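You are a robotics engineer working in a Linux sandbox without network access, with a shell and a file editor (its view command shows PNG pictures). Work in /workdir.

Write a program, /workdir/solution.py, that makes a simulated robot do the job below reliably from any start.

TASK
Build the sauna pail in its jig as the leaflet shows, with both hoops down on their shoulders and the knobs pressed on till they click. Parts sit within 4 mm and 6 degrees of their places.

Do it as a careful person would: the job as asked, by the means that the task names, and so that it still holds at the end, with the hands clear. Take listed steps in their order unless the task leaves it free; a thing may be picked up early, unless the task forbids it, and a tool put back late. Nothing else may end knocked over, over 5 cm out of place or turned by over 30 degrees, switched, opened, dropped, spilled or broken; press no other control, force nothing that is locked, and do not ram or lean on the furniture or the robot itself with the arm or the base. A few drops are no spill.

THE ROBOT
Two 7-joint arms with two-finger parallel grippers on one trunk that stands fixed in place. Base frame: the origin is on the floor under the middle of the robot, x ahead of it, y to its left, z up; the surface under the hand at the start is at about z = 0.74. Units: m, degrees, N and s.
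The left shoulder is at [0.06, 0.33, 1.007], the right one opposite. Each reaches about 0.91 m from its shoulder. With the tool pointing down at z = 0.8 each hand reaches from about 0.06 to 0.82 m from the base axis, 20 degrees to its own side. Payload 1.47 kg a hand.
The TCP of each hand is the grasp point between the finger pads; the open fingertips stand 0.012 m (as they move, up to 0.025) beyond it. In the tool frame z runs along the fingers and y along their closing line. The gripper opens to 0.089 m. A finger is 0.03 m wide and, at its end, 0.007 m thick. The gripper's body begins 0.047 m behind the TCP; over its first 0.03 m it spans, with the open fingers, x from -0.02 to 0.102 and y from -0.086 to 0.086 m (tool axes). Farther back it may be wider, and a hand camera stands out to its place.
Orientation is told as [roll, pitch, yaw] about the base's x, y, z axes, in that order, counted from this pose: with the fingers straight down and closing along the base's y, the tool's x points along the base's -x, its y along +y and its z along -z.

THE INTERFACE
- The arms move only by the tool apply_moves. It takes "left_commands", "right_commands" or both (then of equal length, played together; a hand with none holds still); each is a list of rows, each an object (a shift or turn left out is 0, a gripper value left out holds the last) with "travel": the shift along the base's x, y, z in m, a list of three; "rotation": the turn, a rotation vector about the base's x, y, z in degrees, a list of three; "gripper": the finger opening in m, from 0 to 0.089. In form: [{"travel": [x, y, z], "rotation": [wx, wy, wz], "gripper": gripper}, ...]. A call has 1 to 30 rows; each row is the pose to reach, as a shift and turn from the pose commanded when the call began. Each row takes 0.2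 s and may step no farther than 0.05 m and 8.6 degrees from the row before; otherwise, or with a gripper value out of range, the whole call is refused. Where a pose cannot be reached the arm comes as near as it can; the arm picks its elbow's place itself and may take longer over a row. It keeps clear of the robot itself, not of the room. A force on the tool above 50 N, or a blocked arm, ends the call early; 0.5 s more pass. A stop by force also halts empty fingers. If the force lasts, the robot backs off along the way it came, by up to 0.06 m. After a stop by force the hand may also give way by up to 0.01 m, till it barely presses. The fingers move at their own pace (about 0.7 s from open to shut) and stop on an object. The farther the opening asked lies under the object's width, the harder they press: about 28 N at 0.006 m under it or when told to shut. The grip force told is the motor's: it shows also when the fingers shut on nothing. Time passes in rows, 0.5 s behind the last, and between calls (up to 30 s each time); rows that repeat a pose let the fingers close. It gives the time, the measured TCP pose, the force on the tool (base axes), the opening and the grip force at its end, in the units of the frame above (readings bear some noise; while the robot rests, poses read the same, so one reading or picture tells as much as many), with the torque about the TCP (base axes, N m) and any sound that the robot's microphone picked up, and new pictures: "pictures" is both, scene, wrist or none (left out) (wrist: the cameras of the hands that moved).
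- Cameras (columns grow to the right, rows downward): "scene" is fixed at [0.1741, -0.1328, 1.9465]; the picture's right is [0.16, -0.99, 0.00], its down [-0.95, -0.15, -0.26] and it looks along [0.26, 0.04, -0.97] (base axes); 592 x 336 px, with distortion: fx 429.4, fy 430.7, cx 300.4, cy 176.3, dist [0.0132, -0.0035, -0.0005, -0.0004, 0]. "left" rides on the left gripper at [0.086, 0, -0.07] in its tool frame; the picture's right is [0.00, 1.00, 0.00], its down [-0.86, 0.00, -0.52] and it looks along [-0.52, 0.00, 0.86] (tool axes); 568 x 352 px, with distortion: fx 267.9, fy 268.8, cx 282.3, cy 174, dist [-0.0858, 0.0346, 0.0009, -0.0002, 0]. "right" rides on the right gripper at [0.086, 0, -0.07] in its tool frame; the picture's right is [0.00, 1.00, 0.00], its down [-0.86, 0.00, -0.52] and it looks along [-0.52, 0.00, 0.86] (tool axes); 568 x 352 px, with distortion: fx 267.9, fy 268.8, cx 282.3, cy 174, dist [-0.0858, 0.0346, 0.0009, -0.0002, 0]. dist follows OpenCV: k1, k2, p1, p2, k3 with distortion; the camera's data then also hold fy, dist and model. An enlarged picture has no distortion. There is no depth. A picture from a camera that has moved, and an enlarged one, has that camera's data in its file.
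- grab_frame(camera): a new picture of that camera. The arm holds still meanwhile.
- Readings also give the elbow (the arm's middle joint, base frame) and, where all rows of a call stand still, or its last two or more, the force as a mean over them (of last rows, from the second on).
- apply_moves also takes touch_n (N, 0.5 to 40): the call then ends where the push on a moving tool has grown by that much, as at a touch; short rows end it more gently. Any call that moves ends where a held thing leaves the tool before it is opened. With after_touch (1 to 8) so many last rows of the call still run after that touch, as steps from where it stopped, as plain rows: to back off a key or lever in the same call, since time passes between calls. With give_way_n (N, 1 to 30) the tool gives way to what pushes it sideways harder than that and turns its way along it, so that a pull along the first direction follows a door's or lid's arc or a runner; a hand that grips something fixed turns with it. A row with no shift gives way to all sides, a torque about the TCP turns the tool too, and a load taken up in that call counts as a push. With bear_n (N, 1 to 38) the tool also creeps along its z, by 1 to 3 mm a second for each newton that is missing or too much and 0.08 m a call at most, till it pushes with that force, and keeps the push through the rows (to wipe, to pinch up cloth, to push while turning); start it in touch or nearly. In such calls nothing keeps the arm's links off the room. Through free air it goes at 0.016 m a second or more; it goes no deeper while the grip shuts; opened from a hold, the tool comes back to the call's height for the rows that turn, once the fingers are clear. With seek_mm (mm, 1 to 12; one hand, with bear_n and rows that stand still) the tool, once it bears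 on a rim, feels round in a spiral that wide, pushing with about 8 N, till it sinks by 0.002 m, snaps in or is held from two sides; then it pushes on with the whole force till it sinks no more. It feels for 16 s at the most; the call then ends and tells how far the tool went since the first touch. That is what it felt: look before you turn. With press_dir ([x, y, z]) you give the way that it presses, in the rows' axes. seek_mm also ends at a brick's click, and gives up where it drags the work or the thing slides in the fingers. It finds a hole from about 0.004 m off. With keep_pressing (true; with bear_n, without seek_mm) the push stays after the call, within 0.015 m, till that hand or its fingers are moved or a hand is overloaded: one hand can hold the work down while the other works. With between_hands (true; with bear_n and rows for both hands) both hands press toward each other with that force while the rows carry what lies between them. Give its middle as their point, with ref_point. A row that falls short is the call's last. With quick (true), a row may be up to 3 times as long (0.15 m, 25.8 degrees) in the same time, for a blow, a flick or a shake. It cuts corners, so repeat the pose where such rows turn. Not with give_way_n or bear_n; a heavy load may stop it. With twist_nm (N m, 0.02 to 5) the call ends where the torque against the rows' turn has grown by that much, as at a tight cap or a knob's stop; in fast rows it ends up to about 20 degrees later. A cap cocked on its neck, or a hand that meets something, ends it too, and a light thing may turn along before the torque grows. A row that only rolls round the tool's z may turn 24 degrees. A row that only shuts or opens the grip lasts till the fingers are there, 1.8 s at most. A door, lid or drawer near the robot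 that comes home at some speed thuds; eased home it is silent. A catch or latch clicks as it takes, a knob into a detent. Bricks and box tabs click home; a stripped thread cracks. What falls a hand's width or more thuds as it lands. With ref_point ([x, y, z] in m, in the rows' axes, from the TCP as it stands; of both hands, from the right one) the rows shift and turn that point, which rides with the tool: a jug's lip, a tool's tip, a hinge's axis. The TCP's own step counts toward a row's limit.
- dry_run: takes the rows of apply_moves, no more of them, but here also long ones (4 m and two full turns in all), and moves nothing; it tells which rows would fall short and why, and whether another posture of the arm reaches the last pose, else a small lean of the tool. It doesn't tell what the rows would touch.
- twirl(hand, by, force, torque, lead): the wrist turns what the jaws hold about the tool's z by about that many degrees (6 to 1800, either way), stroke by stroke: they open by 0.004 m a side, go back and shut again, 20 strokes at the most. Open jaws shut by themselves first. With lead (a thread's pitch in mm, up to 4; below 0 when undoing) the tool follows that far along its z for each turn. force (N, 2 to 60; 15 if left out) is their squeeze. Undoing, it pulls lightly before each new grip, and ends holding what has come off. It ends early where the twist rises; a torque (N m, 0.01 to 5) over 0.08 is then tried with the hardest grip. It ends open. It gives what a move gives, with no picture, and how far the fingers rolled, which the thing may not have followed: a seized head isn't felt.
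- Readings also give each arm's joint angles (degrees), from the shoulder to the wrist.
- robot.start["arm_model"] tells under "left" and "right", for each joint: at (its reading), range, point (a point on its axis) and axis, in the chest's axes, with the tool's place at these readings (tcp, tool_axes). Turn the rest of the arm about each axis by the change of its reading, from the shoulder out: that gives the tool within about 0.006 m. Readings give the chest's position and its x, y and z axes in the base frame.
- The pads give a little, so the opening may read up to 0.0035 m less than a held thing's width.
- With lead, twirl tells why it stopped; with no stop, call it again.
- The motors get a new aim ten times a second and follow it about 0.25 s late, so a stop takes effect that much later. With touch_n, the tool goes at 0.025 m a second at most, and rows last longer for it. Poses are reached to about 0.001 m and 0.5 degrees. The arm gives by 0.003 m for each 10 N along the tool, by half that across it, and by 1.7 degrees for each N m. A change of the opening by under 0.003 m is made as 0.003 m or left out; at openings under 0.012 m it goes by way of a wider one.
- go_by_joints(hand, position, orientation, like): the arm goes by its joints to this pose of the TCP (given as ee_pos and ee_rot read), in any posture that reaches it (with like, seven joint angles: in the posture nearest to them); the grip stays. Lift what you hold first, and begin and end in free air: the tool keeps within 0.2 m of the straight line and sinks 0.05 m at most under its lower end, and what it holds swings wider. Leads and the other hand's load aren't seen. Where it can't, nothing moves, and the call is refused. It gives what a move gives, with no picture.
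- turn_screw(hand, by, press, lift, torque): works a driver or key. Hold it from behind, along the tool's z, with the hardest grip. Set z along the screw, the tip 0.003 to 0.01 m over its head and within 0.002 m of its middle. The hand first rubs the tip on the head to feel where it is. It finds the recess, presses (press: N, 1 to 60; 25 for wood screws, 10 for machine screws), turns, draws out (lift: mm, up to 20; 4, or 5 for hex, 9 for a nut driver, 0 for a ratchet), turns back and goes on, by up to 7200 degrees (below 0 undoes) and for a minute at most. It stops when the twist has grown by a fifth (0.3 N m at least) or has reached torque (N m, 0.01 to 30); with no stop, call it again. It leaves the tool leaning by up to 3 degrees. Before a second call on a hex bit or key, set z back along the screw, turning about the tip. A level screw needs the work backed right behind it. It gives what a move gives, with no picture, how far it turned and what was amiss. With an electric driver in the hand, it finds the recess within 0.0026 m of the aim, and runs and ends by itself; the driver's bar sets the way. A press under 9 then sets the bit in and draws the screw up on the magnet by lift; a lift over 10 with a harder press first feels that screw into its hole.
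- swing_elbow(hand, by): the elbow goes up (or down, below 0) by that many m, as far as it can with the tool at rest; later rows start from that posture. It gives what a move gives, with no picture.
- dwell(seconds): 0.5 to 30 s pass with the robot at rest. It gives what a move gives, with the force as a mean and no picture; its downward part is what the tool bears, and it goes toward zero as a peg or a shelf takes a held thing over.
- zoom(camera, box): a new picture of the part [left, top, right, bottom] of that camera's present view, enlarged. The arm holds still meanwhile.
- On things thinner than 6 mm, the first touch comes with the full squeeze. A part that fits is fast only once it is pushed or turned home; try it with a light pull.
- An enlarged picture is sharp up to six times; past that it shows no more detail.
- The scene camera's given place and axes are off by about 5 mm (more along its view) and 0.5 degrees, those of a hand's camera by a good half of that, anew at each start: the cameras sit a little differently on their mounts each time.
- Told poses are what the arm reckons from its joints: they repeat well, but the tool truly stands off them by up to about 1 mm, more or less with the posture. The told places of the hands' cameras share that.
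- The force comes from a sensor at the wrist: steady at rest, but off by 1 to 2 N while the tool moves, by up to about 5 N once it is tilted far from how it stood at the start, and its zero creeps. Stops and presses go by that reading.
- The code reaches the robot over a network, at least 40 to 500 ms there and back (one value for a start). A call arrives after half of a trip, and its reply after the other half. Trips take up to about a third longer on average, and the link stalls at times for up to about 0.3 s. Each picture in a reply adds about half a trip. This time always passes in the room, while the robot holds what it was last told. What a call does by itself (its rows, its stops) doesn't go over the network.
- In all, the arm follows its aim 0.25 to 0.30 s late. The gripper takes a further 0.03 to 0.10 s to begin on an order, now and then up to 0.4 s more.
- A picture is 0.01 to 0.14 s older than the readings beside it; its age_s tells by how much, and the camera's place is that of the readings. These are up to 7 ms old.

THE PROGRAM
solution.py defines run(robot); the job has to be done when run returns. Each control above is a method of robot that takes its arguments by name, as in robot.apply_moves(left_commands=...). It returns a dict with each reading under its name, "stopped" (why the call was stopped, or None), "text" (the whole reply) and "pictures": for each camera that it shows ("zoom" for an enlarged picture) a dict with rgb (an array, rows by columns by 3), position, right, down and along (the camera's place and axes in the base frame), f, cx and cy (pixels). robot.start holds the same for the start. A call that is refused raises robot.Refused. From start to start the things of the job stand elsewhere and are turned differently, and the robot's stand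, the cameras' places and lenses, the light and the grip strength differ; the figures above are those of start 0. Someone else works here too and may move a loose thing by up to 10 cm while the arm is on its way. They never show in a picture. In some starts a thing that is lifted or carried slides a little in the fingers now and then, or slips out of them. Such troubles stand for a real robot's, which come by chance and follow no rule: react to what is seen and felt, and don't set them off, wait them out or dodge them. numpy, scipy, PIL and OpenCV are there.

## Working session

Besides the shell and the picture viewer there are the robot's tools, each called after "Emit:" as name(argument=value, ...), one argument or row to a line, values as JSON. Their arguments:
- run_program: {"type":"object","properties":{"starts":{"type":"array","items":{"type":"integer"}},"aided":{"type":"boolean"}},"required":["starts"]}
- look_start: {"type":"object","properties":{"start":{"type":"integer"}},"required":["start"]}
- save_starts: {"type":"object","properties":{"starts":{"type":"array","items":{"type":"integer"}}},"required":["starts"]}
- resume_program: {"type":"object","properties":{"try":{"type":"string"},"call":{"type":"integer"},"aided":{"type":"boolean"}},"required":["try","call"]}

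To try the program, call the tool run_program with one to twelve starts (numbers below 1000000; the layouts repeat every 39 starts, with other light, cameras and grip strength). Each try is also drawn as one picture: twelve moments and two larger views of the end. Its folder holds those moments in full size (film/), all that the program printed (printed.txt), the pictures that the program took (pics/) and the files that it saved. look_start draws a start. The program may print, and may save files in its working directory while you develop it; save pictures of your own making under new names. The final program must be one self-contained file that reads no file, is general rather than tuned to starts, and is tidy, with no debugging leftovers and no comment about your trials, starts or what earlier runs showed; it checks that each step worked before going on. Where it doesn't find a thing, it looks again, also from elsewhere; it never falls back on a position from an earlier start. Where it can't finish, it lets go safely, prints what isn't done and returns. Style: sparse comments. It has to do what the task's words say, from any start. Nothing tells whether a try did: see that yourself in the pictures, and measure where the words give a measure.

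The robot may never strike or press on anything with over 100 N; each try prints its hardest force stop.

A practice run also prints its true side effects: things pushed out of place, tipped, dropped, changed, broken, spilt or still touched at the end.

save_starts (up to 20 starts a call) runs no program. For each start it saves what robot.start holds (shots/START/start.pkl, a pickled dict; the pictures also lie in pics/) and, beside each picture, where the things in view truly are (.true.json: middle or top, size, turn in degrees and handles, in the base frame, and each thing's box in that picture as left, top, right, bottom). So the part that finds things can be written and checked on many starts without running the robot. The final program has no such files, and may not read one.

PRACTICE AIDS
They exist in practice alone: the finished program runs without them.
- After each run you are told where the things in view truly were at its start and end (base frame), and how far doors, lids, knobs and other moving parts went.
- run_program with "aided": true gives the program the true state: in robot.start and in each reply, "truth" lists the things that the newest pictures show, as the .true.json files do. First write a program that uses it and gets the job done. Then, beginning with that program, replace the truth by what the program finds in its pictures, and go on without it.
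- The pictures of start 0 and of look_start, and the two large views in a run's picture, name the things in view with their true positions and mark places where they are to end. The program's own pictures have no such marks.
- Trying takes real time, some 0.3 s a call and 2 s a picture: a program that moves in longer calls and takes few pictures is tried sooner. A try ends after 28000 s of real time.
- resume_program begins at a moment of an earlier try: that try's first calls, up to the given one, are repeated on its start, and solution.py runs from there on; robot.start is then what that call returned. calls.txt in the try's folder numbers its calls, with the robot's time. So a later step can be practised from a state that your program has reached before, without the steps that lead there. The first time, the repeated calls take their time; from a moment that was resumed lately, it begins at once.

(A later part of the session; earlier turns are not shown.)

```bash
cd /workdir && cat src/g_plan.py
```

```text
# ---------------------------------------------------------------- planning

CEILING = TABLE + 0.26      # above this, nothing on the table is in the way
STAND_OFF = pose(-0.05 * UP)
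ELBOW_ROOM = 0.13
TOPPLING = [pose(R=ry(-lean)) for lean in (20, 40, 60, 75)]       # a stave falls inward if it falls


class Grasp:
    """A tool pose in a part's frame. Only a final grasp will do for fitting the part."""

    def __init__(self, tip, direction, closing, width, cost=0.0, final=False):
        self.width, self.cost, self.final = width * MM, cost, final
        self.opening = self.width + 0.014 * bool(width)
        R = np.array([np.cross(closing, direction), closing, direction]).T
        self.T = pose(np.array(tip) * MM - fingertip(self.width) * R[:, 2], R)

    def holds(self, opening):
        return max(self.width - 0.004, 0.001) < opening < self.width + 0.004


def stave_grasps(kind):
    lean, centre, width = ry(-LEAN), (2.6, 0, 113.5), 11.6
    sections = [(72, -2.0, 12.3, 35.6), (106, -3.0, 8.5, 33.9), (48, -1.3, 13.7, 36.2), (16, -0.4, 16.6, 37.6)]
    if kind == 'tall':
        lean, centre, width = np.eye(3), (PEG_X, 0, 162), 9.0
        sections.append((150, -3.3, 5.2, 24.6))
    for side, angle in itertools.product((1, -1), (0, 5, -5, 10, -10, 20, -20, 32, -32, 45, -45, 60, -60, 80, -80)):
        direction = lean @ rx(angle) @ -UP
        tip = centre + 11.5 * direction - [0, 9 * np.sin(np.radians(angle)), 0]
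        yield Grasp(tip, direction, side * lean[:, 0], width, abs(angle) / 25, abs(angle) < 40)
    for z, inner, outer, width in sections:
        cost = 2 + abs(z - 72) / 30
        for side, way, angle in itertools.product((1, -1), (1, -1), (42, 54, 70, 90, 115)):
            direction = ry(-LEAN) @ rx(way * angle) @ -UP
            tip = [(inner + outer) / 2, 0, z] + 3 * direction
            yield Grasp(tip, direction, side * ry(-LEAN)[:, 0], outer - inner, cost + 0.5)
        for side, way, angle in itertools.product((1, -1), (1, -1), (15, 30, 42, 54, 70, 90, 110, 130)):
            direction = ry(way * angle) @ -UP
            corner = 15.5 * abs(direction[2])
            x = inner + 1.6 + corner if way > 0 else outer + 0.7 - corner
            x = x if angle > 20 else outer - 2
            slide = (outer - 2 - x) / np.tan(np.radians(way * angle)) if 20 < angle else 0
            if angle > 20 or z > 100:
                yield Grasp((x, 0, z - slide), direction, (0, side, 0), width, cost)


def part_grasps(kind):
    if kind in STAVES:
        yield from stave_grasps(kind)
    elif kind in HOOPS:
        for side in (1, -1):
            yield Grasp((HOOP_RADIUS[kind] - 0.7, 0, 7), -UP, (side, 0, 0), 3.6, 0, True)
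    else:
        slides = {0: 0, 20: 0.7, -20: 0.7, 55: 2, -55: 2} if kind == 'bar' else {0: 0, 8: 1.5, -8: 1.5}
        for (x, cost), angle in itertools.product(slides.items(), (0, 12, -12, 25, -25)):
            tip = x, 0, 2.5 + 14 * abs(np.sin(np.radians(angle)))
            yield Grasp(tip, ry(angle) @ -UP, (0, 1, 0), 22, cost + abs(angle) / 10, cost < 2)
    if kind == 'bar':
        for x, side in itertools.product((0, 40, -40), (1, -1)):
            yield Grasp((x, 2, BAR_HEIGHT / 2), (0, -1, 0), side * UP, BAR_HEIGHT, 3 + abs(x) / 40)
    if kind == 'knob':
        for way, angle in itertools.product((1, -1), (45, 57, 123, 135)):
            yield Grasp((0, 0, 7.5), ry(way * angle) @ -UP, (0, 1, 0), 22, 4)


def hoop_presses(kind):
    """The shut fingers on a hoop's edge, leaning away from the staves."""
    for side, lean in itertools.product((1, -1), (15, 25)):
        edge = [HOOP_RADIUS[kind] - 2.3, 0, HOOP_HEIGHT + 1]
        yield Grasp(edge + ry(lean) @ [15.5, 0, 0], ry(lean) @ -UP, (0, side, 0), 0)


def touches(thing, along):
    """The shut fingers on the middle of a lying part's top."""
    skin, middle = thing.skin(), thing.middle[:2]
    top = [*middle, skin[np.linalg.norm(skin[:, :2] - middle, axis=1) < 0.008, 2].max()]
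    corners = np.array(oblong(-15.5, 15.5, -7, 7, 0)) * MM
    for yaw, roll, pitch in itertools.product((0, 90, 180, 270), (0, 15, -15, 28, -28), (0, 25, -25)):
        R = rz(heading(along)) @ turn([roll, pitch, 0]) @ rz(yaw) @ DOWN
        tips = corners @ R.T
        tip = top - tips[tips[:, 2] < tips[:, 2].min() + MM].mean(0)
        R = thing.T[:3, :3].T @ R
        yield Grasp(put(inv(thing.T), tip) / MM, R[:, 2], R[:, 1], 0, (abs(roll) + abs(pitch)) / 20)


GRASPS = {kind: [grasp for grasp in part_grasps(kind)
                 if gripper(grasp.opening).distance(put(inv(grasp.T), SOLIDS[kind].skin)).min() > 0.003] for kind in KIT}
PRESSES = {kind: list(hoop_presses(kind)) for kind in HOOPS}
PRESSES['knob'] = [Grasp((0, 0, KNOB_HEIGHT + 8), ry(lean) @ -UP, (0, 1, 0), 0, abs(lean) / 3) for lean in (0, 10, -10)]


def stances(kind, upright):
    """Ways to leave a part on the table: its turn and height when it is let go, and its turn at rest."""
    if kind in STAVES:
        lying = ry(-88.4), ry(93.5), ry(90) @ rz(102.9), ry(90) @ rz(-102.9)
        return [(ry(-1.3), 0, np.eye(3))] if upright else [(R, 0, R) for R in lying]
    if kind == 'knob':
        return [(R, height, R) for R in [np.eye(3) if upright else ry(-90)] for height in (0, 0.006)]
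    return [(np.eye(3), 0, np.eye(3))] + [(rx(47), 0, np.eye(3))] * (kind == 'bar')


def alike(kind, T):
    """The poses in which a part looks the same, or into which the shutting fingers roll a stave that lies on edge."""
    if kind in STAVES and abs(T[2, 1]) > 0.9:
        return [T, flipped(Thing(kind, T), rz(-np.degrees(np.arctan(T[2, 0] / T[2, 1])))).T]
    if kind == 'knob' and 45 < tilt(T) < 135:
        T = pose(T[:3, 3], frame_about(T[:3, 2]))
    return [T @ pose(R=rz(yaw)) for yaw in range(0, 360, {'short': 360, 'tall': 360, 'bar': 180}.get(kind, 20))]


class Obstacles:
    """Points on the things around, each with the gap that should be kept from it and the overlap that it bears."""

    def __init__(self, scene, things):
        self.table, rows = scene.table, [np.zeros((0, 5))]
        for thing in things:
            if thing in scene.built:
                want, give = (0.002, 0.002) if thing.kind == 'short' else (0.004, 0.0012)
            elif thing.kind == 'leaflet':
                want, give = 0.02, -0.002
            elif thing.kind in STAVES and tilt(thing.T) < 60:
                want, give = 0.009, -0.001
            else:
                want, give = 0.003, 0.0
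            points = thing.skin()
            rows.append(np.c_[points, np.tile([want, give], (len(points), 1))])
        rows = np.concatenate(rows)
        self.rows = rows[np.argsort(rows[:, 2])]

    def room(self, solid, poses):
        """One where the solid is well clear in all these poses, zero or less where it touches."""
        room = 1.0
        for T in poses:
            corners = put(T, solid.corners)
            low, high = corners.min(0) - 0.015, corners.max(0) + 0.015
            rows = self.rows[np.searchsorted(self.rows[:, 2], low[2]):]
            rows = rows[(rows[:, 0] > low[0]) & (rows[:, 0] < high[0]) & (rows[:, 1] > low[1]) & (rows[:, 1] < high[1])]
            if len(rows):
                room = min(room, ((solid.distance(put(inv(T), rows[:, :3])) + rows[:, 4]) / rows[:, 3]).min())
        return room

    def clear_of_arm(self, arm, q):
        _, joints, _ = arm.forward(q)
        points = np.r_[spread(joints[0, 3], joints[0, 4], 0.03), spread(joints[0, 4], joints[0, 6], 0.03)]
        rows = self.rows[np.searchsorted(self.rows[:, 2], points[:, 2].min() - 0.075):, :3]
        return points[:, 2].min() > self.table + 0.09 and not (len(rows) and cKDTree(points).query(rows)[0].min() < 0.075)


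def lowest(T, solid):
    return put(T, solid.corners)[:, 2].min()


class Visit:
    """A hand at a part: the ways from there to free air, with and without the part, and the postures at their ends."""

    def __init__(self, hand, grasp, spot, q, cost):
        self.hand, self.grasp, self.spot, self.q, self.cost = hand, grasp, spot, q, cost
        self.tool, self.opening, self.rest = spot @ grasp.T, grasp.opening, spot
        self.empty = self.loaded = None
        self.checked = False


class Planner:
    """Finds grasps and stops on the way for the scene as it is now."""

    def __init__(self, arms, scene, shun=None):
        self.arms, self.scene, self.shun = arms, scene, shun
        self.visited, self.obstacles, self.cleared = {}, {}, {}

    def around(self, thing, loose_only=False):
        if (thing, loose_only) not in self.obstacles:
            others = [t for t in self.scene.things if t is not thing and not (loose_only and t not in self.scene.loose)]
            self.obstacles[thing, loose_only] = Obstacles(self.scene, others)
        return self.obstacles[thing, loose_only]

    def apart(self, hand, T):
        """By how much the gripper keeps clear of the trunk and both arms' columns."""
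        corners = put(T, gripper(0.05).corners)
        trunk = np.maximum(corners[:, 0] - 0.1, np.abs(corners[:, 1]) - 0.33).min()
        return min(trunk, *(np.linalg.norm((corners - arm.point[0])[:, :2], axis=1).min() - (0.125 if name == hand else 0.19)
                            for name, arm in self.arms.items()))

    def lane(self, hand, corners, q, outline):
        """The way on from these tool poses, straight up until the outline clears the ceiling; and the posture there."""
        arm, T = self.arms[hand], corners[-1]
        points = put(T, outline)
        pivot, gate, rise = points[points[:, 2] < points[:, 2].min() + 0.005].mean(0), T, 0.0
        for _ in range(2):
            rise += max(CEILING - put(gate, outline)[:, 2].min(), 0)
            gate = arm.eased(shifted(T, rise * UP), pivot + rise * UP)
        top = next((top for top in (shifted(T, h * UP) for h in np.linspace(rise, 0, 27)) if arm.stretch(top) < REACH), T)
        way = corners + [top, gate]
        postures, ok = arm.inverse(np.array(way), q)
        smooth = np.abs(postures - q)[:, 4].max() < 60 and (postures[:, 5] * np.sign(q[5])).min() > 8
        if ok.all() and smooth and arm.slack(postures).min() > 7 and min(self.apart(hand, T) for T in way) > -0.005:
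            return way, postures[-1]

    def visits(self, hand, thing, spot, grasps):
        """For each grasp that the hand can take on the part at this spot, its visits."""
        known = self.visited.setdefault((hand, thing, spot.tobytes()), {})
        new = [grasp for grasp in grasps if grasp not in known]
        known.update({grasp: [] for grasp in new})
        floor = self.scene.table - (0.003 if spot is thing.T else 0.001)
        options = [(grasp, T) for T in alike(thing.kind, spot) for grasp in new
                   if (T @ grasp.T)[2, 2] < -0.42 and lowest(T @ grasp.T, gripper(grasp.width)) > floor]
        if options:
            arm, obstacles = self.arms[hand], self.around(thing)
            tools = np.array([T @ grasp.T for grasp, T in options])
            for (grasp, T), tool, q, ok in zip(options, tools, *arm.postures(tools)):
                if ok and arm.slack(q) > 9 and abs(q[5]) > 12 and q[3] > 35 and self.apart(hand, tool) > 0:
                    room = min(obstacles.room(gripper(opening), [tool]) for opening in (grasp.opening, grasp.width))
                    if room > 0:
                        strain = max(0, 55 - q[3]) / 15 + max(0, 20 - arm.slack(q)) / 10 + 2 * (1 + tool[2, 2])
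                        strain += max(0, 1 - self.apart(hand, tool) / 0.05)
                        strain += sum(6 * np.exp(-a / 12) for d, a in (gap(tool, B) for B in self.scene.blocked) if d < 0.03)
                        known[grasp].append(Visit(hand, grasp, T, q, 6 * (1 - room) ** 2 + strain))
        return {grasp: known[grasp] for grasp in grasps if known[grasp]}

    def passable(self, visit, thing):
        """Works out a visit's lanes, and what their narrowness adds to its cost."""
        if not visit.checked:
            visit.checked = True
            room = self.empty_room(visit, thing)
            if room > 0 and visit.grasp.width:
                room = min(room, self.loaded_room(visit, thing))
            visit.cost += 3 * (1 - room) ** 2 if room > 0 else np.inf
        return visit.cost < np.inf

    def empty_room(self, visit, thing):
        arm, obstacles, tool = self.arms[visit.hand], self.around(thing), visit.tool
        hand = gripper(visit.grasp.opening)
        lane = self.lane(visit.hand, [tool, arm.eased(tool @ STAND_OFF)], visit.q, hand.corners)
        room = obstacles.room(hand, polyline(lane[0], 0.012, 9)) if lane and obstacles.clear_of_arm(arm, visit.q) else 0
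        if room > 0:
            visit.empty, way = lane, polyline(lane[0][:2], 0.012, 9)
            for opening in visit.grasp.opening + np.array([0.008, 0.016]):
                if obstacles.room(gripper(opening), way) >= 1 and lowest(tool, gripper(opening)) > self.scene.table:
                    visit.opening = opening
        return room

    def loaded_room(self, visit, thing):
        obstacles, loose = self.around(thing), self.around(thing, loose_only=True)
        tool, hand, held = visit.tool, gripper(visit.grasp.width), inv(visit.grasp.T)
        corners = [tool, self.arms[visit.hand].eased(shifted(tool, 0.03 * UP))]
        visit.loaded = self.lane(visit.hand, corners, visit.q, np.r_[hand.corners, put(held, thing.solid.corners)])
        if not visit.loaded:
            return 0
        way, lifted = polyline(visit.loaded[0], 0.012, 9)[1:], polyline(visit.loaded[0][1:], 0.025, 9)
        touching = max(0, 0.4 - loose.room(thing.solid, [visit.spot]))
        return min(obstacles.room(hand, way), obstacles.room(thing.solid, [T @ held for T in lifted]) + 1,
                   loose.room(thing.solid, [T @ held for T in way]) + touching)

    def reachable(self, thing, spot, grasps):
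        return any(self.passable(visit, thing) for hand in HANDS
                   for visits in self.visits(hand, thing, spot, grasps).values() for visit in visits)

    def transfer(self, thing, start, spot, grasps):
        """The best way to take a part from one pose to another in one of these grasps: cost, pick and place."""
        options = []
        for hand in HANDS:
            picks = self.visits(hand, thing, start, grasps)
            hopeful = [grasp for grasp in picks if min(visit.cost for visit in picks[grasp]) < np.inf]
            for grasp, places in self.visits(hand, thing, spot, hopeful).items():
                options += [(grasp.cost + a.cost + b.cost, a, b) for a in picks[grasp] for b in places]
        best = None
        for cost, a, b in sorted(options, key=lambda option: option[0]):
            if cost == np.inf or best and cost > best[0] - 0.3:
                break
            if self.passable(b, thing) and self.passable(a, thing):
                cost = a.grasp.cost + a.cost + b.cost
                best = (cost, a, b) if not best or cost < best[0] else best
        return best

    def clearings(self, thing, upright):
        """Free places on the table, first those that both hands reach well: poses to let go in, and poses at rest."""
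        if (thing, upright) in self.cleared:
            return self.cleared[thing, upright]
        scene, solid, spots = self.scene, thing.solid, self.cleared.setdefault((thing, upright), [])
        points = put(scene.jig, grid((-0.2, 0.25), (-0.62, 0.63), 0.0, 0.02).reshape(-1, 3))
        free = cKDTree(self.around(thing).rows[:, :2]).query(points[:, :2], distance_upper_bound=0.2)[0]
        free = np.minimum(free, scene.inset(points) - 0.05) * (np.linalg.norm(points - scene.jig[:3, 3], axis=1) > 0.12)
        reach = np.array([np.linalg.norm((points - arm.point[0])[:, :2], axis=1) for arm in self.arms.values()])
        worth = np.minimum(free, solid.radius + 0.04) - 0.2 * np.maximum(reach.max(0) - 0.58, 0)
        worth[(free < 0.035) | (reach.min(0) < 0.27)] = -1
        if self.shun:
            worth[cKDTree(self.shun.skin()).query(points)[0] < ELBOW_ROOM + solid.radius] = -1

        def on_table(point, R):
            T = pose(point - R @ solid.middle, R)
            return shifted(T, (scene.table - lowest(T, solid)) * UP)

        while worth.max() > -1 and len(spots) < 100 * len(stances(thing.kind, upright)):
            point = points[worth.argmax()]
            worth[np.linalg.norm(points - point, axis=1) < 0.07] = -1
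            for (R, height, resting), yaw in itertools.product(stances(thing.kind, upright), range(0, 360, 45)):
                T, rest = shifted(on_table(point, rz(yaw) @ R), height * UP), on_table(point, rz(yaw) @ resting)
                poses = [T, rest] + [rest @ fall for fall in TOPPLING if upright and thing.kind in STAVES]
                if not (yaw and upright and thing.kind in (*HOOPS, 'knob')) \
                        and scene.inset(put(poses[-1], solid.corners)).min() > 0.01 and self.around(thing).room(solid, poses) >= 1:
                    spots.append((T, rest))
        return spots

    def route(self, thing, start, goals, stops):
        """The first transfer of a way to one of the goals with this many stops; the last stop is upright."""
        grasps = GRASPS[thing.kind]
        if stops == 0:
            ways = [self.transfer(thing, start, goal, [grasp for grasp in grasps if grasp.final]) for goal in goals]
            return min(filter(None, ways), key=lambda way: way[0], default=None) if goals else (0,)
        best, tried = None, 0
        for spot, rest in self.clearings(thing, stops == 1) if self.reachable(thing, start, grasps) else ():
            way = self.transfer(thing, start, spot, grasps)
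            if way and (not best or way[0] < best[0]):
                onward = self.route(thing, rest, goals, stops - 1)
                if onward and (not best or way[0] + onward[0] < best[0]):
                    best, way[2].rest = (way[0] + onward[0], *way[1:]), rest
            tried += bool(best)
            if tried > 24 / stops:
                break
        return best

    def choose(self, things, goals):
        """Of these parts the one that is easiest to bring nearer to a goal: cost, stops, part, pick and place."""
        finals = [grasp for thing in things[:1] for grasp in GRASPS[thing.kind] if grasp.final]
        if goals and not any(self.reachable(thing, goal, finals) for goal in goals for thing in things[:2]):
            return None
        options = []
        for stops in range(0 if goals else 1, 3):
            for thing in things:
                way = self.route(thing, thing.T, goals, stops)
                if way:
                    options.append((way[0] + 5 * stops + 10 * max(0, 0.3 - thing.quality), stops, thing, *way[1:]))
                if stops and options and min(option[0] for option in options) < 5 * stops + 5:
                    break
            if options and min(option[0] for option in options) < 5 * stops + 9:
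                break
        return min(options, key=lambda option: option[0], default=None)

    def movable(self, thing, start):
        return any(self.route(thing, start, [], stops) for stops in (1, 2))

    def in_the_way(self, thing, goals):
        """The loose parts without which this one could be taken, or at least slid."""
        def among(things):
            return Planner(self.arms, self.scene.variant(things))

        others = sorted((t for t in self.scene.loose if t is not thing), key=lambda t: -np.linalg.norm(t.middle - thing.middle))
        for free in (lambda kept: among(kept).choose([thing], goals), lambda kept: among(kept).drag(thing)):
            kept = [thing]
            if free(kept):
                for other in others:
                    kept += [other] if free(kept + [other]) else []
                return [other for other in others if other not in kept]
        return []

    def drag(self, thing):
        """How to slide a lying part to where it can be picked up: the visit, and the tool's way along the table."""
        along = thing.T[:3, 0 if thing.kind == 'bar' else 2]
        if thing.kind not in (*STAVES, 'bar') or abs(along[2]) > 0.5 or self.movable(thing, thing.T):
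            return None
        obstacles, loose, grasps = self.around(thing), self.around(thing, loose_only=True), list(touches(thing, along))
        along, options = unit(along * [1, 1, 0]), []
        shifts = itertools.product(np.arange(-4, 5) * 0.035, (0, 0.016, -0.016, 0.035, -0.035, 0.06, -0.06))
        for a, b in sorted(shifts, key=lambda shift: np.hypot(*shift))[1:]:
            steps = [0, a * along, a * along + b * np.cross(UP, along)]
            way = polyline([shifted(thing.T, step) for step in steps], 0.01, 9)
            if self.scene.inset(put(way[-1], thing.solid.middle)) < 0.035 \
                    or obstacles.room(thing.solid, way) < min(obstacles.room(thing.solid, way[:1]), 0) - 1 \
                    or loose.room(thing.solid, way) < min(loose.room(thing.solid, way[:1]), 0.5) - 0.1:
                continue
            slide = self.transfer(thing, thing.T, way[-1], grasps)
            if slide and gap(slide[1].tool, slide[2].tool)[1] < 1:
                tools = [shifted(slide[1].tool, step) for step in steps]
                lift = self.transfer(thing, way[-1], way[-1], GRASPS[thing.kind])
                if lift and obstacles.room(gripper(0), polyline(tools, 0.01, 9)) > 0.3:
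                    options.append((slide[0] + lift[0] + 20 * np.hypot(a, b), way[-1], slide[1], tools))
        for _, end, visit, tools in sorted(options, key=lambda option: option[0])[:6]:
            if self.movable(thing, end):
                return visit, tools
```

```bash
cd /workdir && cat src/i_hand.py
```

```text
# ---------------------------------------------------------------- handling parts

class Handler(Looker):
    """Picks parts up, measures how they sit in the fingers, and puts them down."""

    def enter(self, visit, lane):
        """Goes to the upper end of a lane; one that can't be got to is shunned from then on."""
        try:
            self.travel(visit.hand, lane[0][-1], lane[1])
        except Mishap:
            if not self.held or self.holding():
                self.scene.blocked.append(visit.tool)
            raise

    def holding(self):
        return self.held and self.origin.grasp.holds(self.rig.opening(self.origin.hand))

    def approach(self, visit):
        """Brings the open hand to just short of a visit's pose, with a look on the way and one there."""
        _, back, top, _ = visit.empty[0]
        self.enter(visit, visit.empty)
        views = [self.glance(visit.hand)]
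        self.rig.go(visit.hand, top, back, grip=max(visit.grasp.opening + 0.02, 0.035))
        return views + [self.glance(visit.hand)]

    def leave(self, visit):
        self.rig.go(visit.hand, *visit.empty[0][2:])

    def close_on(self, visit, *way):
        """Moves the fingers in round a part and shuts them."""
        rig, hand, tool = self.rig, visit.hand, way[-1]
        rig.arrive(hand, rig.arm[hand].eased(way[0] @ STAND_OFF), grip=visit.opening)
        rig.move(hand, *way, step=0.005, touch_n=5)
        if gap(rig.tool(hand), tool)[0] < 0.004:
            rig.arrive(hand, tool)
            rig.grip(hand, 0)
        print('  grip', rig.opening(hand), rig.force(hand), np.round(gap(rig.tool(hand), tool), 4))  # DEV
        if not visit.grasp.holds(rig.opening(hand)):
            self.scene.blocked.append(tool)
            self.withdraw(hand, visit.opening)
            raise Mishap('the fingers missed a part')

    def withdraw(self, hand, opening):
        self.rig.grip(hand, max(opening, 0.013))
        self.rig.move(hand, self.rig.arm[hand].eased(self.rig.tool(hand) @ STAND_OFF), step=0.01)

    def aim(self, thing, visit):
        """Goes up to a loose part and gives the tool pose on it, or None if a close look shows that the plan won't fit."""
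        views, planned = self.approach(visit), thing.T
        self.scene.recheck(thing, views)
        tool = thing.T @ inv(planned) @ visit.tool
        print('  pick', round(thing.quality, 2), round(thing.cover, 2), np.round(gap(tool, visit.tool), 4))  # DEV
        self.note('pick', views[-1].stage(self.scene.things))  # DEV
        distance, angle = gap(tool, visit.tool)
        if thing.quality > 0.15 and thing.cover > 0.2 and distance < 0.005 and angle < 8:
            return tool
        self.leave(visit)
        if thing.quality < 0.2 or thing.cover < 0.2:
            raise Mishap(f'a {NAMES[thing.kind]} is not where it seemed to be')

    def pick(self, thing, visit):
        """Takes the part as planned, and tells whether it did."""
        rig, scene, hand, tool = self.rig, self.scene, visit.hand, self.aim(thing, visit)
        if tool is None:
            return False
        self.close_on(visit, shifted(tool, max(0, scene.table - lowest(tool, gripper(visit.grasp.width))) * UP))
        scene.loose.remove(thing)
        self.held, self.origin = Thing(thing.kind, inv(visit.grasp.T)), visit
        rig.go(hand, rig.arm[hand].eased(shifted(tool, 0.03 * UP)), step=0.006)
        rig.go(hand, *visit.loaded[0][2:])
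        self.fault(hand)  # DEV
        return True

    def tool_for(self, T):
        """The tool pose that puts the held part at T, leaning where that is too high to reach."""
        return self.rig.arm[self.origin.hand].eased(T @ inv(self.held.T), T[:3, 3])

    def part_pose(self, hand):
        return self.rig.tool(hand) @ self.held.T

    def carry(self, visit, height):
        """Brings the held part to this height over its spot."""
        top, over = visit.loaded[0][2], self.tool_for(shifted(visit.spot, height * UP))
        self.enter(visit, visit.loaded)
        self.rig.go(visit.hand, *([top, over] if top[2, 3] > over[2, 3] + 0.01 else [over]))

    def inspect(self, hand, *points):
        """Measures how the part sits in the fingers, where it may have slid or turned; gives the view."""
        rig, held = self.rig, self.held
        rig.rest()
        view = rig.picture(hand, np.concatenate([put(self.part_pose(hand), held.solid.corners), *points]))
        pads = view.tool @ pose(0.016 * UP)
        down = pads[:3, :3] @ unit(-pads[2, :3] * [1, 0, 1])

        def fitted(swing, slide):
            part = Thing(held.kind, shifted(pads @ pose(R=ry(swing)) @ inv(pads) @ view.tool @ held.T, slide * down))
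            view.stage(self.scene.things + [part])
            part.quality = refine([part], [view], (2, 0.5, 2, 1, 3, 1), (3, 2, 1, 0.6), pads, most=200)
            return part.quality - 0.003 * abs(swing) - 0.03 * bool(slide), part

        T0 = held.T  # DEV
        for _ in range(3):
            guesses = [fitted(swing, slide) for slide in (0, 0.005, 0.01) for swing in (0, 8, -8)]
            if max(worth for worth, _ in guesses) < 0.36:
                guesses += [fitted(swing, slide) for slide in (0, 0.007) for swing in (15, -15, 22, -22)]
            part = max(guesses, key=lambda guess: guess[0])[1]
            if part.quality < 0.21:
                self.note('badly', view)  # DEV
                raise Mishap(f'the {NAMES[held.kind]} does not sit in the fingers as it should')
            swung, held.T = gap(view.tool @ held.T, part.T)[1], inv(view.tool) @ part.T
            if swung < 2.5:
                break
        view.stage(self.scene.things + [part])
        d = inv(pads) @ part.T @ inv(view.tool @ T0) @ pads  # DEV
        print('  held', round(part.quality, 2), [g[1] for g in guesses].index(part), (d[:3, 3] / MM).round(1), rotvec(d[:3, :3]).round(1))  # DEV
        self.note('held', view)  # DEV
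        return view

    def sight(self, view, targets, goal):
        """The goal, moved by as much as the things round it seem shifted from here."""
        copies = [Thing(thing.kind, thing.T) for thing in targets]
        view.stage([thing for thing in view.staged if thing not in targets] + copies)
        quality = refine(copies, [view], (1.5, 1.5, 0, 0, 0, 0.1), (2, 1, 0.6), goal, most=max(60, 600 // len(copies)))
        print('  target', round(quality, 2), ((inv(goal) @ copies[0].T @ inv(targets[0].T) @ goal)[:3, 3] / MM).round(1))  # DEV
        self.note('target', view)  # DEV
        return copies[0].T @ inv(targets[0].T) @ goal if quality > 0.15 else goal

    def lower(self, hand, T, touch=4, step=0.0015):
        """Moves the held part to T, or till it touches; tells how far above T it ends."""
        stopped = self.rig.move(hand, self.tool_for(T), step=step, touch_n=touch)
        if not self.holding():
            raise Mishap(f'the {NAMES[self.held.kind]} slipped out')
        print('  lower', bool(stopped), ((inv(T) @ self.part_pose(hand))[:3, 3] / MM).round(1))  # DEV
        return self.part_pose(hand)[2, 3] - T[2, 3]

    def release(self, visit, T):
        thing, self.held = Thing(self.held.kind, T), None
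        self.withdraw(visit.hand, visit.grasp.width + 0.008)
        return thing

    def set_down(self, visit):
        """Leaves the held part on whatever is at the spot. A stave only stays up if it is set down plumb."""
        self.carry(visit, 0.03)
        if self.held.kind in STAVES and tilt(visit.spot) < 3:
            self.inspect(visit.hand)
            self.rig.arrive(visit.hand, self.tool_for(shifted(visit.spot, 0.008 * UP)), step=0.01)
        self.lower(visit.hand, shifted(visit.spot, -0.006 * UP), touch=2.5)
        return self.release(visit, visit.rest)

    def let_go(self):
        """After a mishap: puts back what is still held, and takes the hands up."""
        rig = self.rig
        if self.holding():
            hand = self.origin.hand
            try:
                self.set_down(self.origin)
            except Mishap:
                if self.holding():
                    drop = lowest(self.part_pose(hand), self.held.solid) - self.scene.table + 0.005
                    rig.move(hand, shifted(rig.tool(hand), -drop * UP), step=0.005, touch_n=3)
                    self.release(self.origin, None)
        self.held = None
        for hand in HANDS:
            self.rise(hand)

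    def move_on(self, things, goals, shun=None, dearest=np.inf):
        """Picks up one of these parts and gives the visit at a goal; None if it didn't get that far, False if it can't."""
        self.mark()  # DEV
        choice = Planner(self.rig.arm, self.scene, shun).choose(things, goals)
        if not choice or choice[0] > dearest:
            return False
        _, stops, thing, pick, place = choice
        print(thing.kind, 'stops', stops, pick.hand, thing.middle.round(3), 'tilt', round(tilt(thing.T)), 'tool', round(180 - tilt(pick.tool)), round(180 - tilt(place.tool)), 'w', round(pick.grasp.width / MM), round(pick.cost, 1), round(place.cost, 1), round(choice[0], 1), 'to', place.spot[:3, 3].round(3))  # DEV
        if self.pick(thing, pick):
            if not stops:
                return place
            self.scene.loose.append(self.set_down(place))
            self.scene.loose[-1].quality = 0.4
            self.leave(place)

    def drag(self, things):
        """Slides one of these parts, under the fingertips, out of a tight spot; tells whether there was a way."""
        rig, planner = self.rig, Planner(self.rig.arm, self.scene)
        for thing in things:
            plan = planner.drag(thing)
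            if plan:
                visit, tools = plan
                print('drag', thing.kind, visit.hand, (tools[-1] - tools[0])[:2, 3].round(3))  # DEV
                hand, tool = visit.hand, self.aim(thing, visit)
                if tool is not None:
                    rig.grip(hand, 0)
                    rig.move(hand, shifted(tool, 0.005 * UP), shifted(tool, -0.008 * UP), step=0.004, touch_n=3)
                    start = rig.tool(hand)
                    rig.move(hand, *[shifted(start, (T - tools[0])[:3, 3]) for T in tools[1:]],
                             step=0.004, bear_n=5, press_dir=[0, 0, -1])
                    thing.T = shifted(thing.T, (rig.tool(hand) - start)[:3, 3] * [1, 1, 0])
                    rig.move(hand, rig.arm[hand].eased(shifted(rig.tool(hand), 0.06 * UP)), step=0.01)
                    rig.grip(hand, 0.06)
                    self.scene.follow(thing, [rig.picture(hand)])
                return True
        return False

    def make_room(self, things, goals):
        """Frees one of these parts, or moves a part that is in its way; tells whether something could be done."""
        if self.drag(things):
            return True
        for thing in things:
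            others = Planner(self.rig.arm, self.scene).in_the_way(thing, goals)
            print('in the way of', thing.kind, [(t.kind, t.middle.round(2).tolist()) for t in others])  # DEV
            if others and (self.move_on(others, [], thing) is None or self.drag(others)):
                return True
        return False

    def rescue(self):
        """Sees to a fallen stave that the growing pail would shut in; tells whether it did."""
        scene = self.scene
        fallen = [thing for thing in scene.loose if thing.kind in STAVES and tilt(thing.T) > 20]
        ring = [Thing('short' if k % 7 else 'tall', scene.slot(k)) for k in range(14)]
        later = Planner(self.rig.arm, scene.variant(fallen + [t for t in scene.loose if t.kind not in STAVES], ring))
        for thing in fallen:
            if thing.later_cost is None:
                choice = later.choose([thing], [])
                thing.later_cost = choice[3].cost if choice else np.inf
        awkward, lost = ([thing for thing in fallen if thing.later_cost >= cost] for cost in (2, np.inf))
        if awkward and self.move_on(awkward, [], dearest=20) is None:
            return True
        return bool(lost) and (self.move_on(lost, []) is None or self.make_room(lost, []))

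    def fetch(self, kind, goals):
        """Gets a part of this kind into a hand that can fit it, and gives that hand's visit at a goal.

        What lies across the jig goes first.
        """
        scene = self.scene
        for _ in range(30):
            things, aims = [thing for thing in scene.loose if thing.kind == kind], goals
            across = [thing for thing in scene.loose if scene.from_jig(thing) < 0.092]
            if not things:
                raise Mishap(f'no {NAMES[kind]} is in sight')
            if across:
                things, aims = across, goals if len(across) == 1 and across[0] in things else []
            elif self.rescue():
                continue
            place = self.move_on(things, aims)
            if place:
                return place
            if place is False and not self.make_room(things, aims):
                break
        raise Mishap(f'no way was found to bring a {NAMES[kind]} to the jig')
```

```bash
cd /workdir && cat src/j_job.py
```

```text
# ---------------------------------------------------------------- building the pail

SLOTS = (0, 7, 13, 8, 12, 9, 11, 10, 1, 6, 2, 5, 3, 4)
HOLE = (APOTHEM + PEG_X) * MM
PEG_HEIGHT = (TALL_HEIGHT - NECK_TOP) * MM
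HOVER, OVER_BASE = 0.145, 0.025      # heights of a stave's foot above the groove's floor
SEARCH = np.r_[[[0, 0, 0]], circle(1.5, 0, 6), circle(3, 0, 10)] * MM


class Builder(Handler):

    def places(self):
        """Each part's kind and pose in the finished pail, in the leaflet's order."""
        def over(height, x=0.0):
            return self.scene.jig @ pose(R=rz(90)) @ pose([x, 0, (GROOVE_FLOOR + height) * MM])
        return [('short' if k % 7 else 'tall', self.scene.slot(k)) for k in SLOTS] + \
               [(kind, over(SHOULDER[kind])) for kind in HOOPS] + [('bar', over(NECK_TOP))] + \
               [('knob', over(NECK_TOP + BAR_HEIGHT, x)) for x in (HOLE, -HOLE)]

    def built_at(self, kind, T):
        return next((t for t in self.scene.built if t.kind == kind and gap(t.T, T)[0] < 0.015), None)

    def done(self, kind, T):
        thing = self.built_at(kind, T)
        return bool(thing and thing.seated)

    def staves(self):
        return [thing for thing in self.scene.built if thing.kind in STAVES]

    def confirm(self, thing, visit):
        """Counts a part that was just let go as built, and checks that it stands where it should."""
        scene = self.scene
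        scene.built.append(thing)
        self.rig.rest()
        view = self.rig.picture(visit.hand)
        seen = Thing(thing.kind, thing.T)
        view.stage(scene.things[:scene.things.index(thing)] + scene.loose + [seen])
        quality = refine([seen], [view], (1, 1, 1, 1.5, 2, 1), (3, 2, 1), thing.T)
        print('  placed', round(quality, 2), ((inv(thing.T) @ seen.T)[:3, 3] / MM).round(1), rotvec((inv(thing.T) @ seen.T)[:3, :3]).round(1))  # DEV
        self.note('placed', view)  # DEV
        self.leave(visit)
        if quality < 0.12 or not fits(seen, thing.T):
            raise Mishap(f'a {NAMES[thing.kind]} does not seem to be in its place')

    def examine(self):
        """Looks at the pail from three sides and measures each part in it."""
        rig, scene = self.rig, self.scene
        self.mark('examine')  # DEV
        centre, views = scene.jig[:3, 3], []
        hand = min(HANDS, key=lambda hand: hand in self.parked)
        self.rise(hand)
        rig.grip(hand, 0.089)
        for angle in (180, 60, -60, 120, -120):
            if len(views) < 3 and self.look(hand, centre + rz(angle * SIDE[hand]) @ [0.2, 0, 0.39], centre + 0.11 * UP):
                views.append(rig.picture(hand, centre + np.r_[circle(101, 25), circle(75, 190)] * MM))
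        if len(views) < 2:
            raise Mishap('the pail could not be looked at')
        count = len(scene.built)
        scene.measure_built(views)
        for view in views:  # DEV
            self.note('examine', view)  # DEV
        print('examined', [(t.kind[0], round(t.quality, 2), round(t.cover, 2), (put(inv(T) @ t.T, t.solid.middle * [1, 1, 2]) / MM - t.solid.middle * [1, 1, 2] / MM).round(1).tolist()) for k, T in self.places() for t in [self.built_at(k, T)] if t])  # DEV
        if len(scene.built) < count:
            raise Mishap('a part of the pail is not in its place')

    def visit_to(self, thing, spot, grasps, cost=lambda visit: 0):
        """The best visit of an empty hand to a part of the pail."""
        planner = Planner(self.rig.arm, self.scene)
        visits = [visit for hand in HANDS for found in planner.visits(hand, thing, spot, grasps).values() for visit in found]
        for visit in sorted(visits, key=lambda v: v.cost + v.grasp.cost + cost(v) + 0.5 * (v.hand in self.parked)):
            planner.passable(visit, thing)
            if visit.empty:
                return visit
        raise Mishap(f'a {NAMES[thing.kind]} in the pail is out of reach')

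    def backdrop(self, visit, T):
        """A pose near T in which the camera sees the held stave's foot against bare felt."""
        scene, solid = self.scene, self.held.solid
        obstacles = Obstacles(scene, scene.things)

        def room(poses):
            return min(obstacles.room(solid, poses), obstacles.room(gripper(visit.grasp.width), map(self.tool_for, poses)))

        def clutter(part):
            eye = put(self.tool_for(part), MOUNT[:3, 3])
            foot = grid((-0.004, 0.022), (0.006, 0.031), 0.0, 0.006).reshape(-1, 3) * [1, np.sign(put(inv(part), eye)[1]), 1]
            rays = put(part, foot) - eye
            ground = eye + rays * (scene.table - eye[2]) / rays[:, 2:]
            hidden = [thing.solid.hides(put(inv(thing.T), eye), put(inv(thing.T), ground)) for thing in scene.things]
            lean = gap(self.tool_for(part) @ self.held.T, part)[1]
            return np.any(hidden + [scene.inset(ground) < 0], 0).mean() + 2 * gap(part, T)[0] + lean / 100

        parts = [T @ pose([x, y, 0]) for x in (0.025, 0.035, 0.045, 0.06, 0.08, 0.11, 0.14) for y in (0, 0.02, -0.02, 0.045, -0.045)]
        return next((part for part in sorted(parts, key=clutter) if room(polyline([T, part], 0.008, 9)) >= room([T]) - 0.01), T)

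    def sink(self, hand, goal, x, z):
        """Lowers the held stave from this offset toward the groove's floor; tells how far above that it ends."""
        self.rig.arrive(hand, self.tool_for(goal @ pose([x, 0, z])), step=0.002)
        above = self.lower(hand, goal @ pose([x, 0, -0.004])) - 0.004
        if 0.0015 < above < 0.014:
            above = self.lower(hand, goal @ pose([x, 0, -0.006]), touch=12) - 0.006
        return above

    def fit_stave(self, kind, place):
        """The stave comes down clear of its neighbours and moves in between them just over the base.

        If it misses the groove, it feels for the jig's rim and slides off that, against the base.
        """
        rig = self.rig
        sides = [side for side in (1, -1) for thing in self.staves()
                 if 0.02 < side * put(inv(place), thing.T[:3, 3])[1] < 0.04 and gap(place, thing.T)[0] < 0.04]
        visit = self.fetch(kind, [place])
        hand, aside = visit.hand, np.array([0.008 * bool(sides), -0.0015 * sum(sides), 0])
        self.enter(visit, visit.loaded)
        outside = self.backdrop(visit, place @ pose(aside + HOVER * UP))
        rig.go(hand, self.tool_for(shifted(outside, 0.09 * UP)))
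        for wide in aside, 1.5 * aside, 2 * aside:
            rig.go(hand, self.tool_for(outside), step=0.015)
            goal = self.sight(self.inspect(hand, put(place, circle(45, 20) * MM)), self.scene.fixtures[:2], place)
            rig.arrive(hand, self.tool_for(goal @ pose(wide + HOVER * UP)), step=0.015)
            if self.lower(hand, goal @ pose(wide + OVER_BASE * UP), step=0.005) < 0.003:
                rig.move(hand, self.tool_for(goal @ pose(OVER_BASE * UP)), step=0.002, touch_n=2.5)
                above = self.sink(hand, goal, 0, OVER_BASE) if put(inv(goal), self.part_pose(hand)[:3, 3])[0] < 0.003 else 1
                if 0.005 < above < OVER_BASE:
                    above = self.sink(hand, goal, 0.003, OVER_BASE)
                if 0.005 < above < OVER_BASE:
                    above = self.sink(hand, goal, -0.002, above + 0.0012)
                if above < 0.005:
                    return self.confirm(self.release(visit, place), visit)
                rig.go(hand, self.tool_for(goal @ pose(wide + OVER_BASE * UP)), step=0.004)
            rig.go(hand, self.tool_for(goal @ pose(wide + HOVER * UP)), step=0.01)
        raise Mishap('a stave would not go in')

    def leaning(self, limit):
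        """The staves whose tops stand out by more than this, after those that lean well in."""
        def out(stave):
            return put(inv(self.scene.slot_of(stave)) @ stave.T, min(2 * stave.solid.middle[2], NECK_TOP * MM) * UP)[0]
        return sorted((stave for stave in self.staves() if not -0.004 < out(stave) < limit), key=out)

    def stand_up(self, stave):
        """The fingers go round a leaning stave's top, draw it to where it belongs and shut on it there."""
        print('straighten', stave.kind)  # DEV
        T, top = self.scene.slot_of(stave), min(2 * stave.solid.middle[2], NECK_TOP * MM) * UP
        obstacles = Obstacles(self.scene, [thing for thing in self.scene.things if thing is not stave])

        def cost(visit):
            way = polyline([visit.tool, T @ visit.grasp.T, T @ visit.grasp.T @ STAND_OFF], 0.01, 9)
            return 10 * (1 - obstacles.room(gripper(visit.grasp.opening), way)) ** 2

        spot = shifted(T, 0.95 * (put(stave.T, top) - put(T, top)))
        visit = self.visit_to(stave, spot, [grasp for grasp in GRASPS[stave.kind] if grasp.final], cost)
        visit.opening = visit.grasp.opening
        self.approach(visit)
        self.close_on(visit, visit.tool, T @ pose(R=ry(-0.3)) @ visit.grasp.T)
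        self.withdraw(visit.hand, visit.opening)
        self.leave(visit)
        stave.T = T

    def straighten(self):
        """Stands up the staves that lean so far that a hoop would catch on them."""
        for _ in range(3):
            self.examine()
            leaning = self.leaning(0.0016)
            for stave in leaning:
                self.stand_up(stave)
            if not leaning:
                return

    def set_hoop(self, kind, place):
        """The fingers don't fit between hoop and staves, so the hoop is let go at their top and slides down."""
        rig, scene = self.rig, self.scene
        self.straighten()
        visit = self.fetch(kind, [scene.jig @ pose([0, 0, 0.131])])
        hand, height = visit.hand, 0.095
        self.carry(visit, height)
        for y in np.array([0, 0, 2, -2, 3.5, -3.5]) * MM:
            goal = self.sight(self.inspect(hand), self.staves(), visit.spot)
            rig.arrive(hand, self.tool_for(shifted(goal, [0, y, height])))
            self.lower(hand, shifted(goal, [0, y, 0]), step=0.004)
            self.inspect(hand)
            if tilt(self.part_pose(hand)) < 3 and self.part_pose(hand)[2, 3] < goal[2, 3] + 0.003:
                rig.arrive(hand, self.tool_for(goal))
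                self.mark('drop')  # DEV
                scene.built.append(self.release(visit, place))
                self.leave(visit)
                return scene.built[-1]
            rig.go(hand, shifted(rig.tool(hand), (goal[2, 3] + height - self.part_pose(hand)[2, 3]) * UP), step=0.01)
        raise Mishap(f'the {NAMES[kind]} would not go over the staves')

    def fit_hoop(self, kind, place):
        hoop = next((thing for thing in self.scene.built if thing.kind == kind), None) or self.set_hoop(kind, place)
        for off in (0, 0, 100, -100, 0):
            self.examine()
            hoop.seated = fits(hoop, place)
            if hoop.seated:
                return
            self.press_hoop(hoop, place, off)
        raise Mishap(f'the {NAMES[kind]} would not go down')

    def press_hoop(self, hoop, place, off):
        """Pushes a hoop down with the shut fingers, this many degrees round from its highest point."""
        rig = self.rig
        toward = heading(-hoop.T[:, 2]) + off
        visit = self.visit_to(hoop, hoop.T, PRESSES[hoop.kind], lambda v: abs(wrap(heading(v.spot[:, 0]) - toward)) / 8)
        print('press', hoop.kind, round(toward), round(heading(visit.spot[:, 0])))  # DEV
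        self.approach(visit)
        rig.grip(visit.hand, 0)
        rig.go(visit.hand, visit.tool @ pose(-0.01 * UP), step=0.01)
        seated = pose(place[:3, 3], rz(heading(visit.spot[:, 0]))) @ visit.grasp.T
        rig.move(visit.hand, visit.tool, shifted(seated, -0.005 * UP), step=0.002, touch_n=15)
        print('  pressed to', (rig.tool(visit.hand)[:3, 3] - seated[:3, 3]).round(4) / MM)  # DEV
        rig.go(visit.hand, *visit.empty[0][1:])
        hoop.T = place

    def find_pegs(self, visit, height):
        """The tops of both pegs, seen past the held bar from either side of it; the one under the camera first."""
        rig, hand, views = self.rig, visit.hand, []
        talls = sorted((t for t in self.staves() if t.kind == 'tall'), key=lambda t: -t.middle @ rig.tool(hand)[:3, 0])
        for y in (0.058, -0.058):
            rig.move(hand, self.tool_for(visit.spot @ pose([0, y, height])))
            views.append(self.inspect(hand, put(visit.spot, box(-80, 80, -14, 14, -25, 25)).reshape(-1, 3) * MM))
        pegs = []
        for tall in talls:
            necks = [Thing('neck', tall.T @ pose(R=rx(a) @ ry(b))) for a, b in ((0, 0), (1, 0), (-1, 0), (0, 1), (0, -1))]
            for neck in necks:
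                for view in views:
                    view.stage([t for t in self.scene.things if t is not tall] + [neck, Thing('bar', view.tool @ self.held.T)])
                neck.quality = refine([neck], views, (0, 0, 0.5, 1.5, 1.5, 1), (2.5, 1.5, 1, 0.6), tall.T, most=200)
            neck = max(necks, key=lambda neck: neck.quality)
            pegs.append(put(neck.T, np.array([PEG_X, 0, TALL_HEIGHT]) * MM))
            print('  peg', round(neck.quality, 2), (put(inv(visit.spot), pegs[-1]) / MM).round(1))  # DEV
        return pegs

    def fit_bar(self, kind, place):
        """One hole goes on its peg first, and draws that peg along while the other hole is brought over the other."""
        rig = self.rig
        visit = self.fetch(kind, [place])
        hand, height = visit.hand, 0.045
        self.carry(visit, height)
        first, second = self.find_pegs(visit, height)
        way = np.sign((first - second) @ visit.spot[:3, 0])

        def across(a, b):
            x = unit(a - b) * way
            y = unit(np.cross(UP, x))
            return pose(a - way * HOLE * x, np.array([x, y, np.cross(x, y)]).T)

        rig.go(hand, self.tool_for(across(first + 0.015 * UP, second + 0.015 * UP)))
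        self.inspect(hand)
        for offset in SEARCH:
            rig.arrive(hand, self.tool_for(across(first + offset + 0.003 * UP, second + 0.012 * UP)), step=0.004)
            if self.lower(hand, across(first + offset - 0.005 * UP, second + 0.004 * UP), touch=2.5, step=0.001) < 0.002:
                break
        else:
            raise Mishap('the handle bar would not go on the first peg')
        for offset in SEARCH:
            drawn = second + offset + 2 * HOLE * unit(first - second - offset)
            rig.arrive(hand, self.tool_for(across(drawn - 0.006 * UP, second + offset + 0.003 * UP)), step=0.002)
            if self.lower(hand, across(drawn - 0.012 * UP, second + offset - 0.005 * UP), touch=3, step=0.001) < 0.002:
                break
        else:
            raise Mishap('the handle bar would not go on the second peg')
        self.lower(hand, shifted(visit.spot, -0.004 * UP), touch=8)
        self.confirm(self.release(visit, visit.spot), visit)

    def set_knob(self, place):
        """Leaves a knob loose on its peg."""
        rig = self.rig
        visit = self.fetch('knob', [place])
        hand, height = visit.hand, 0.035
        self.carry(visit, height)
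        holders = [t for t in self.scene.built if t.kind == 'bar' or t.kind == 'tall' and gap(t.T, place)[0] < 0.2]
        for attempt, offset in enumerate(SEARCH):
            if attempt % 7 == 0:
                rig.go(hand, self.tool_for(shifted(visit.spot, height * UP)), step=0.005)
                goal = self.sight(self.inspect(hand, put(place, circle(30, -10) * MM)), holders, visit.spot)
            rig.arrive(hand, self.tool_for(shifted(goal, offset + 0.014 * UP)), step=0.005)
            if self.lower(hand, shifted(goal, offset - 0.002 * UP), touch=3, step=0.001) < 0.008:
                self.confirm(self.release(visit, goal), visit)
                return self.scene.built[-1]
        raise Mishap('a knob would not go on its peg')

    def fit_knob(self, kind, place):
        """The knob would slide in the grip, so the shut fingers press on its top."""
        rig, clicks = self.rig, self.rig.clicks
        knob = self.built_at(kind, place) or self.set_knob(place)
        if rig.clicks == clicks:
            self.mark('press')  # DEV
            visit = self.visit_to(knob, levelled(knob.T), PRESSES[kind])
            view = self.approach(visit)[-1].stage(self.scene.things)
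            tool = self.sight(view, [t for t in self.scene.built if t.kind == 'bar' or t is knob], visit.spot) @ visit.grasp.T
            rig.grip(visit.hand, 0)
            rig.arrive(visit.hand, tool, step=0.01)
            rig.press(visit.hand, shifted(tool, -0.014 * UP), 39)
            rig.move(visit.hand, *visit.empty[0][1:])
        knob.seated = rig.clicks > clicks
        if not knob.seated:
            raise Mishap('a knob did not click')

    def take_stock(self, attempt):
        scene = self.scene
        self.mark('stock')  # DEV
        if not scene.fixtures:
            self.park('left')
            self.find_jig()
        self.survey((0, 20, -20)[attempt % 3])
        if scene.missing():
            print('missing', scene.missing())  # DEV
            self.survey((-25, -20, 0)[attempt % 3], more=True)
        for kind, place in self.places():
            for thing in [t for t in scene.loose if t.kind == kind]:
                if scene.encircles(thing) if kind in HOOPS else fits(thing, place):
                    scene.loose.remove(thing)
                    scene.built.append(thing)
        print('stock', len(scene.built), 'built; missing', scene.missing(), [(t.kind, t.middle.round(3).tolist(), round(tilt(t.T)), round(t.quality, 2), round(t.cover, 2)) for t in scene.loose if tilt(t.T) > 1])  # DEV

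    def undone(self):
        """The places that have no part yet, or one that is off."""
        if not self.scene.fixtures:
            return [(kind, None) for kind in self.scene.missing()]
        return [(kind, T) for kind, T in self.places() if not self.done(kind, T) or not fits(self.built_at(kind, T), T, 4)]

    def build(self):
        steps = {'short': self.fit_stave, 'tall': self.fit_stave, 'wide': self.fit_hoop, 'narrow': self.fit_hoop,
                 'bar': self.fit_bar, 'knob': self.fit_knob}
        best, stuck = 0, 0
        for attempt in range(25):
            try:
                self.let_go()
                self.take_stock(attempt)
                if self.leaning(0.004):
                    self.straighten()
                for kind, place in self.places():
                    if not self.done(kind, place):
                        steps[kind](kind, place)
                return self.examine()
            except Mishap as mishap:
                print(f'Looking again: {mishap}.')
            best, stuck = max(best, len(self.scene.built)), 0 if len(self.scene.built) > best else stuck + 1
            if stuck > 4:
                return

    def finish(self):
        self.let_go()
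        for hand in HANDS:
            with contextlib.suppress(Mishap):
                self.park(hand)
        undone = [NAMES[kind] for kind, _ in self.undone()]
        print('Not in place: ' + ', '.join(undone) + '.' if undone else 'The pail is built.')


def run(robot):
    builder = Builder(robot)
    try:
        builder.build()
    finally:
        builder.finish()
```

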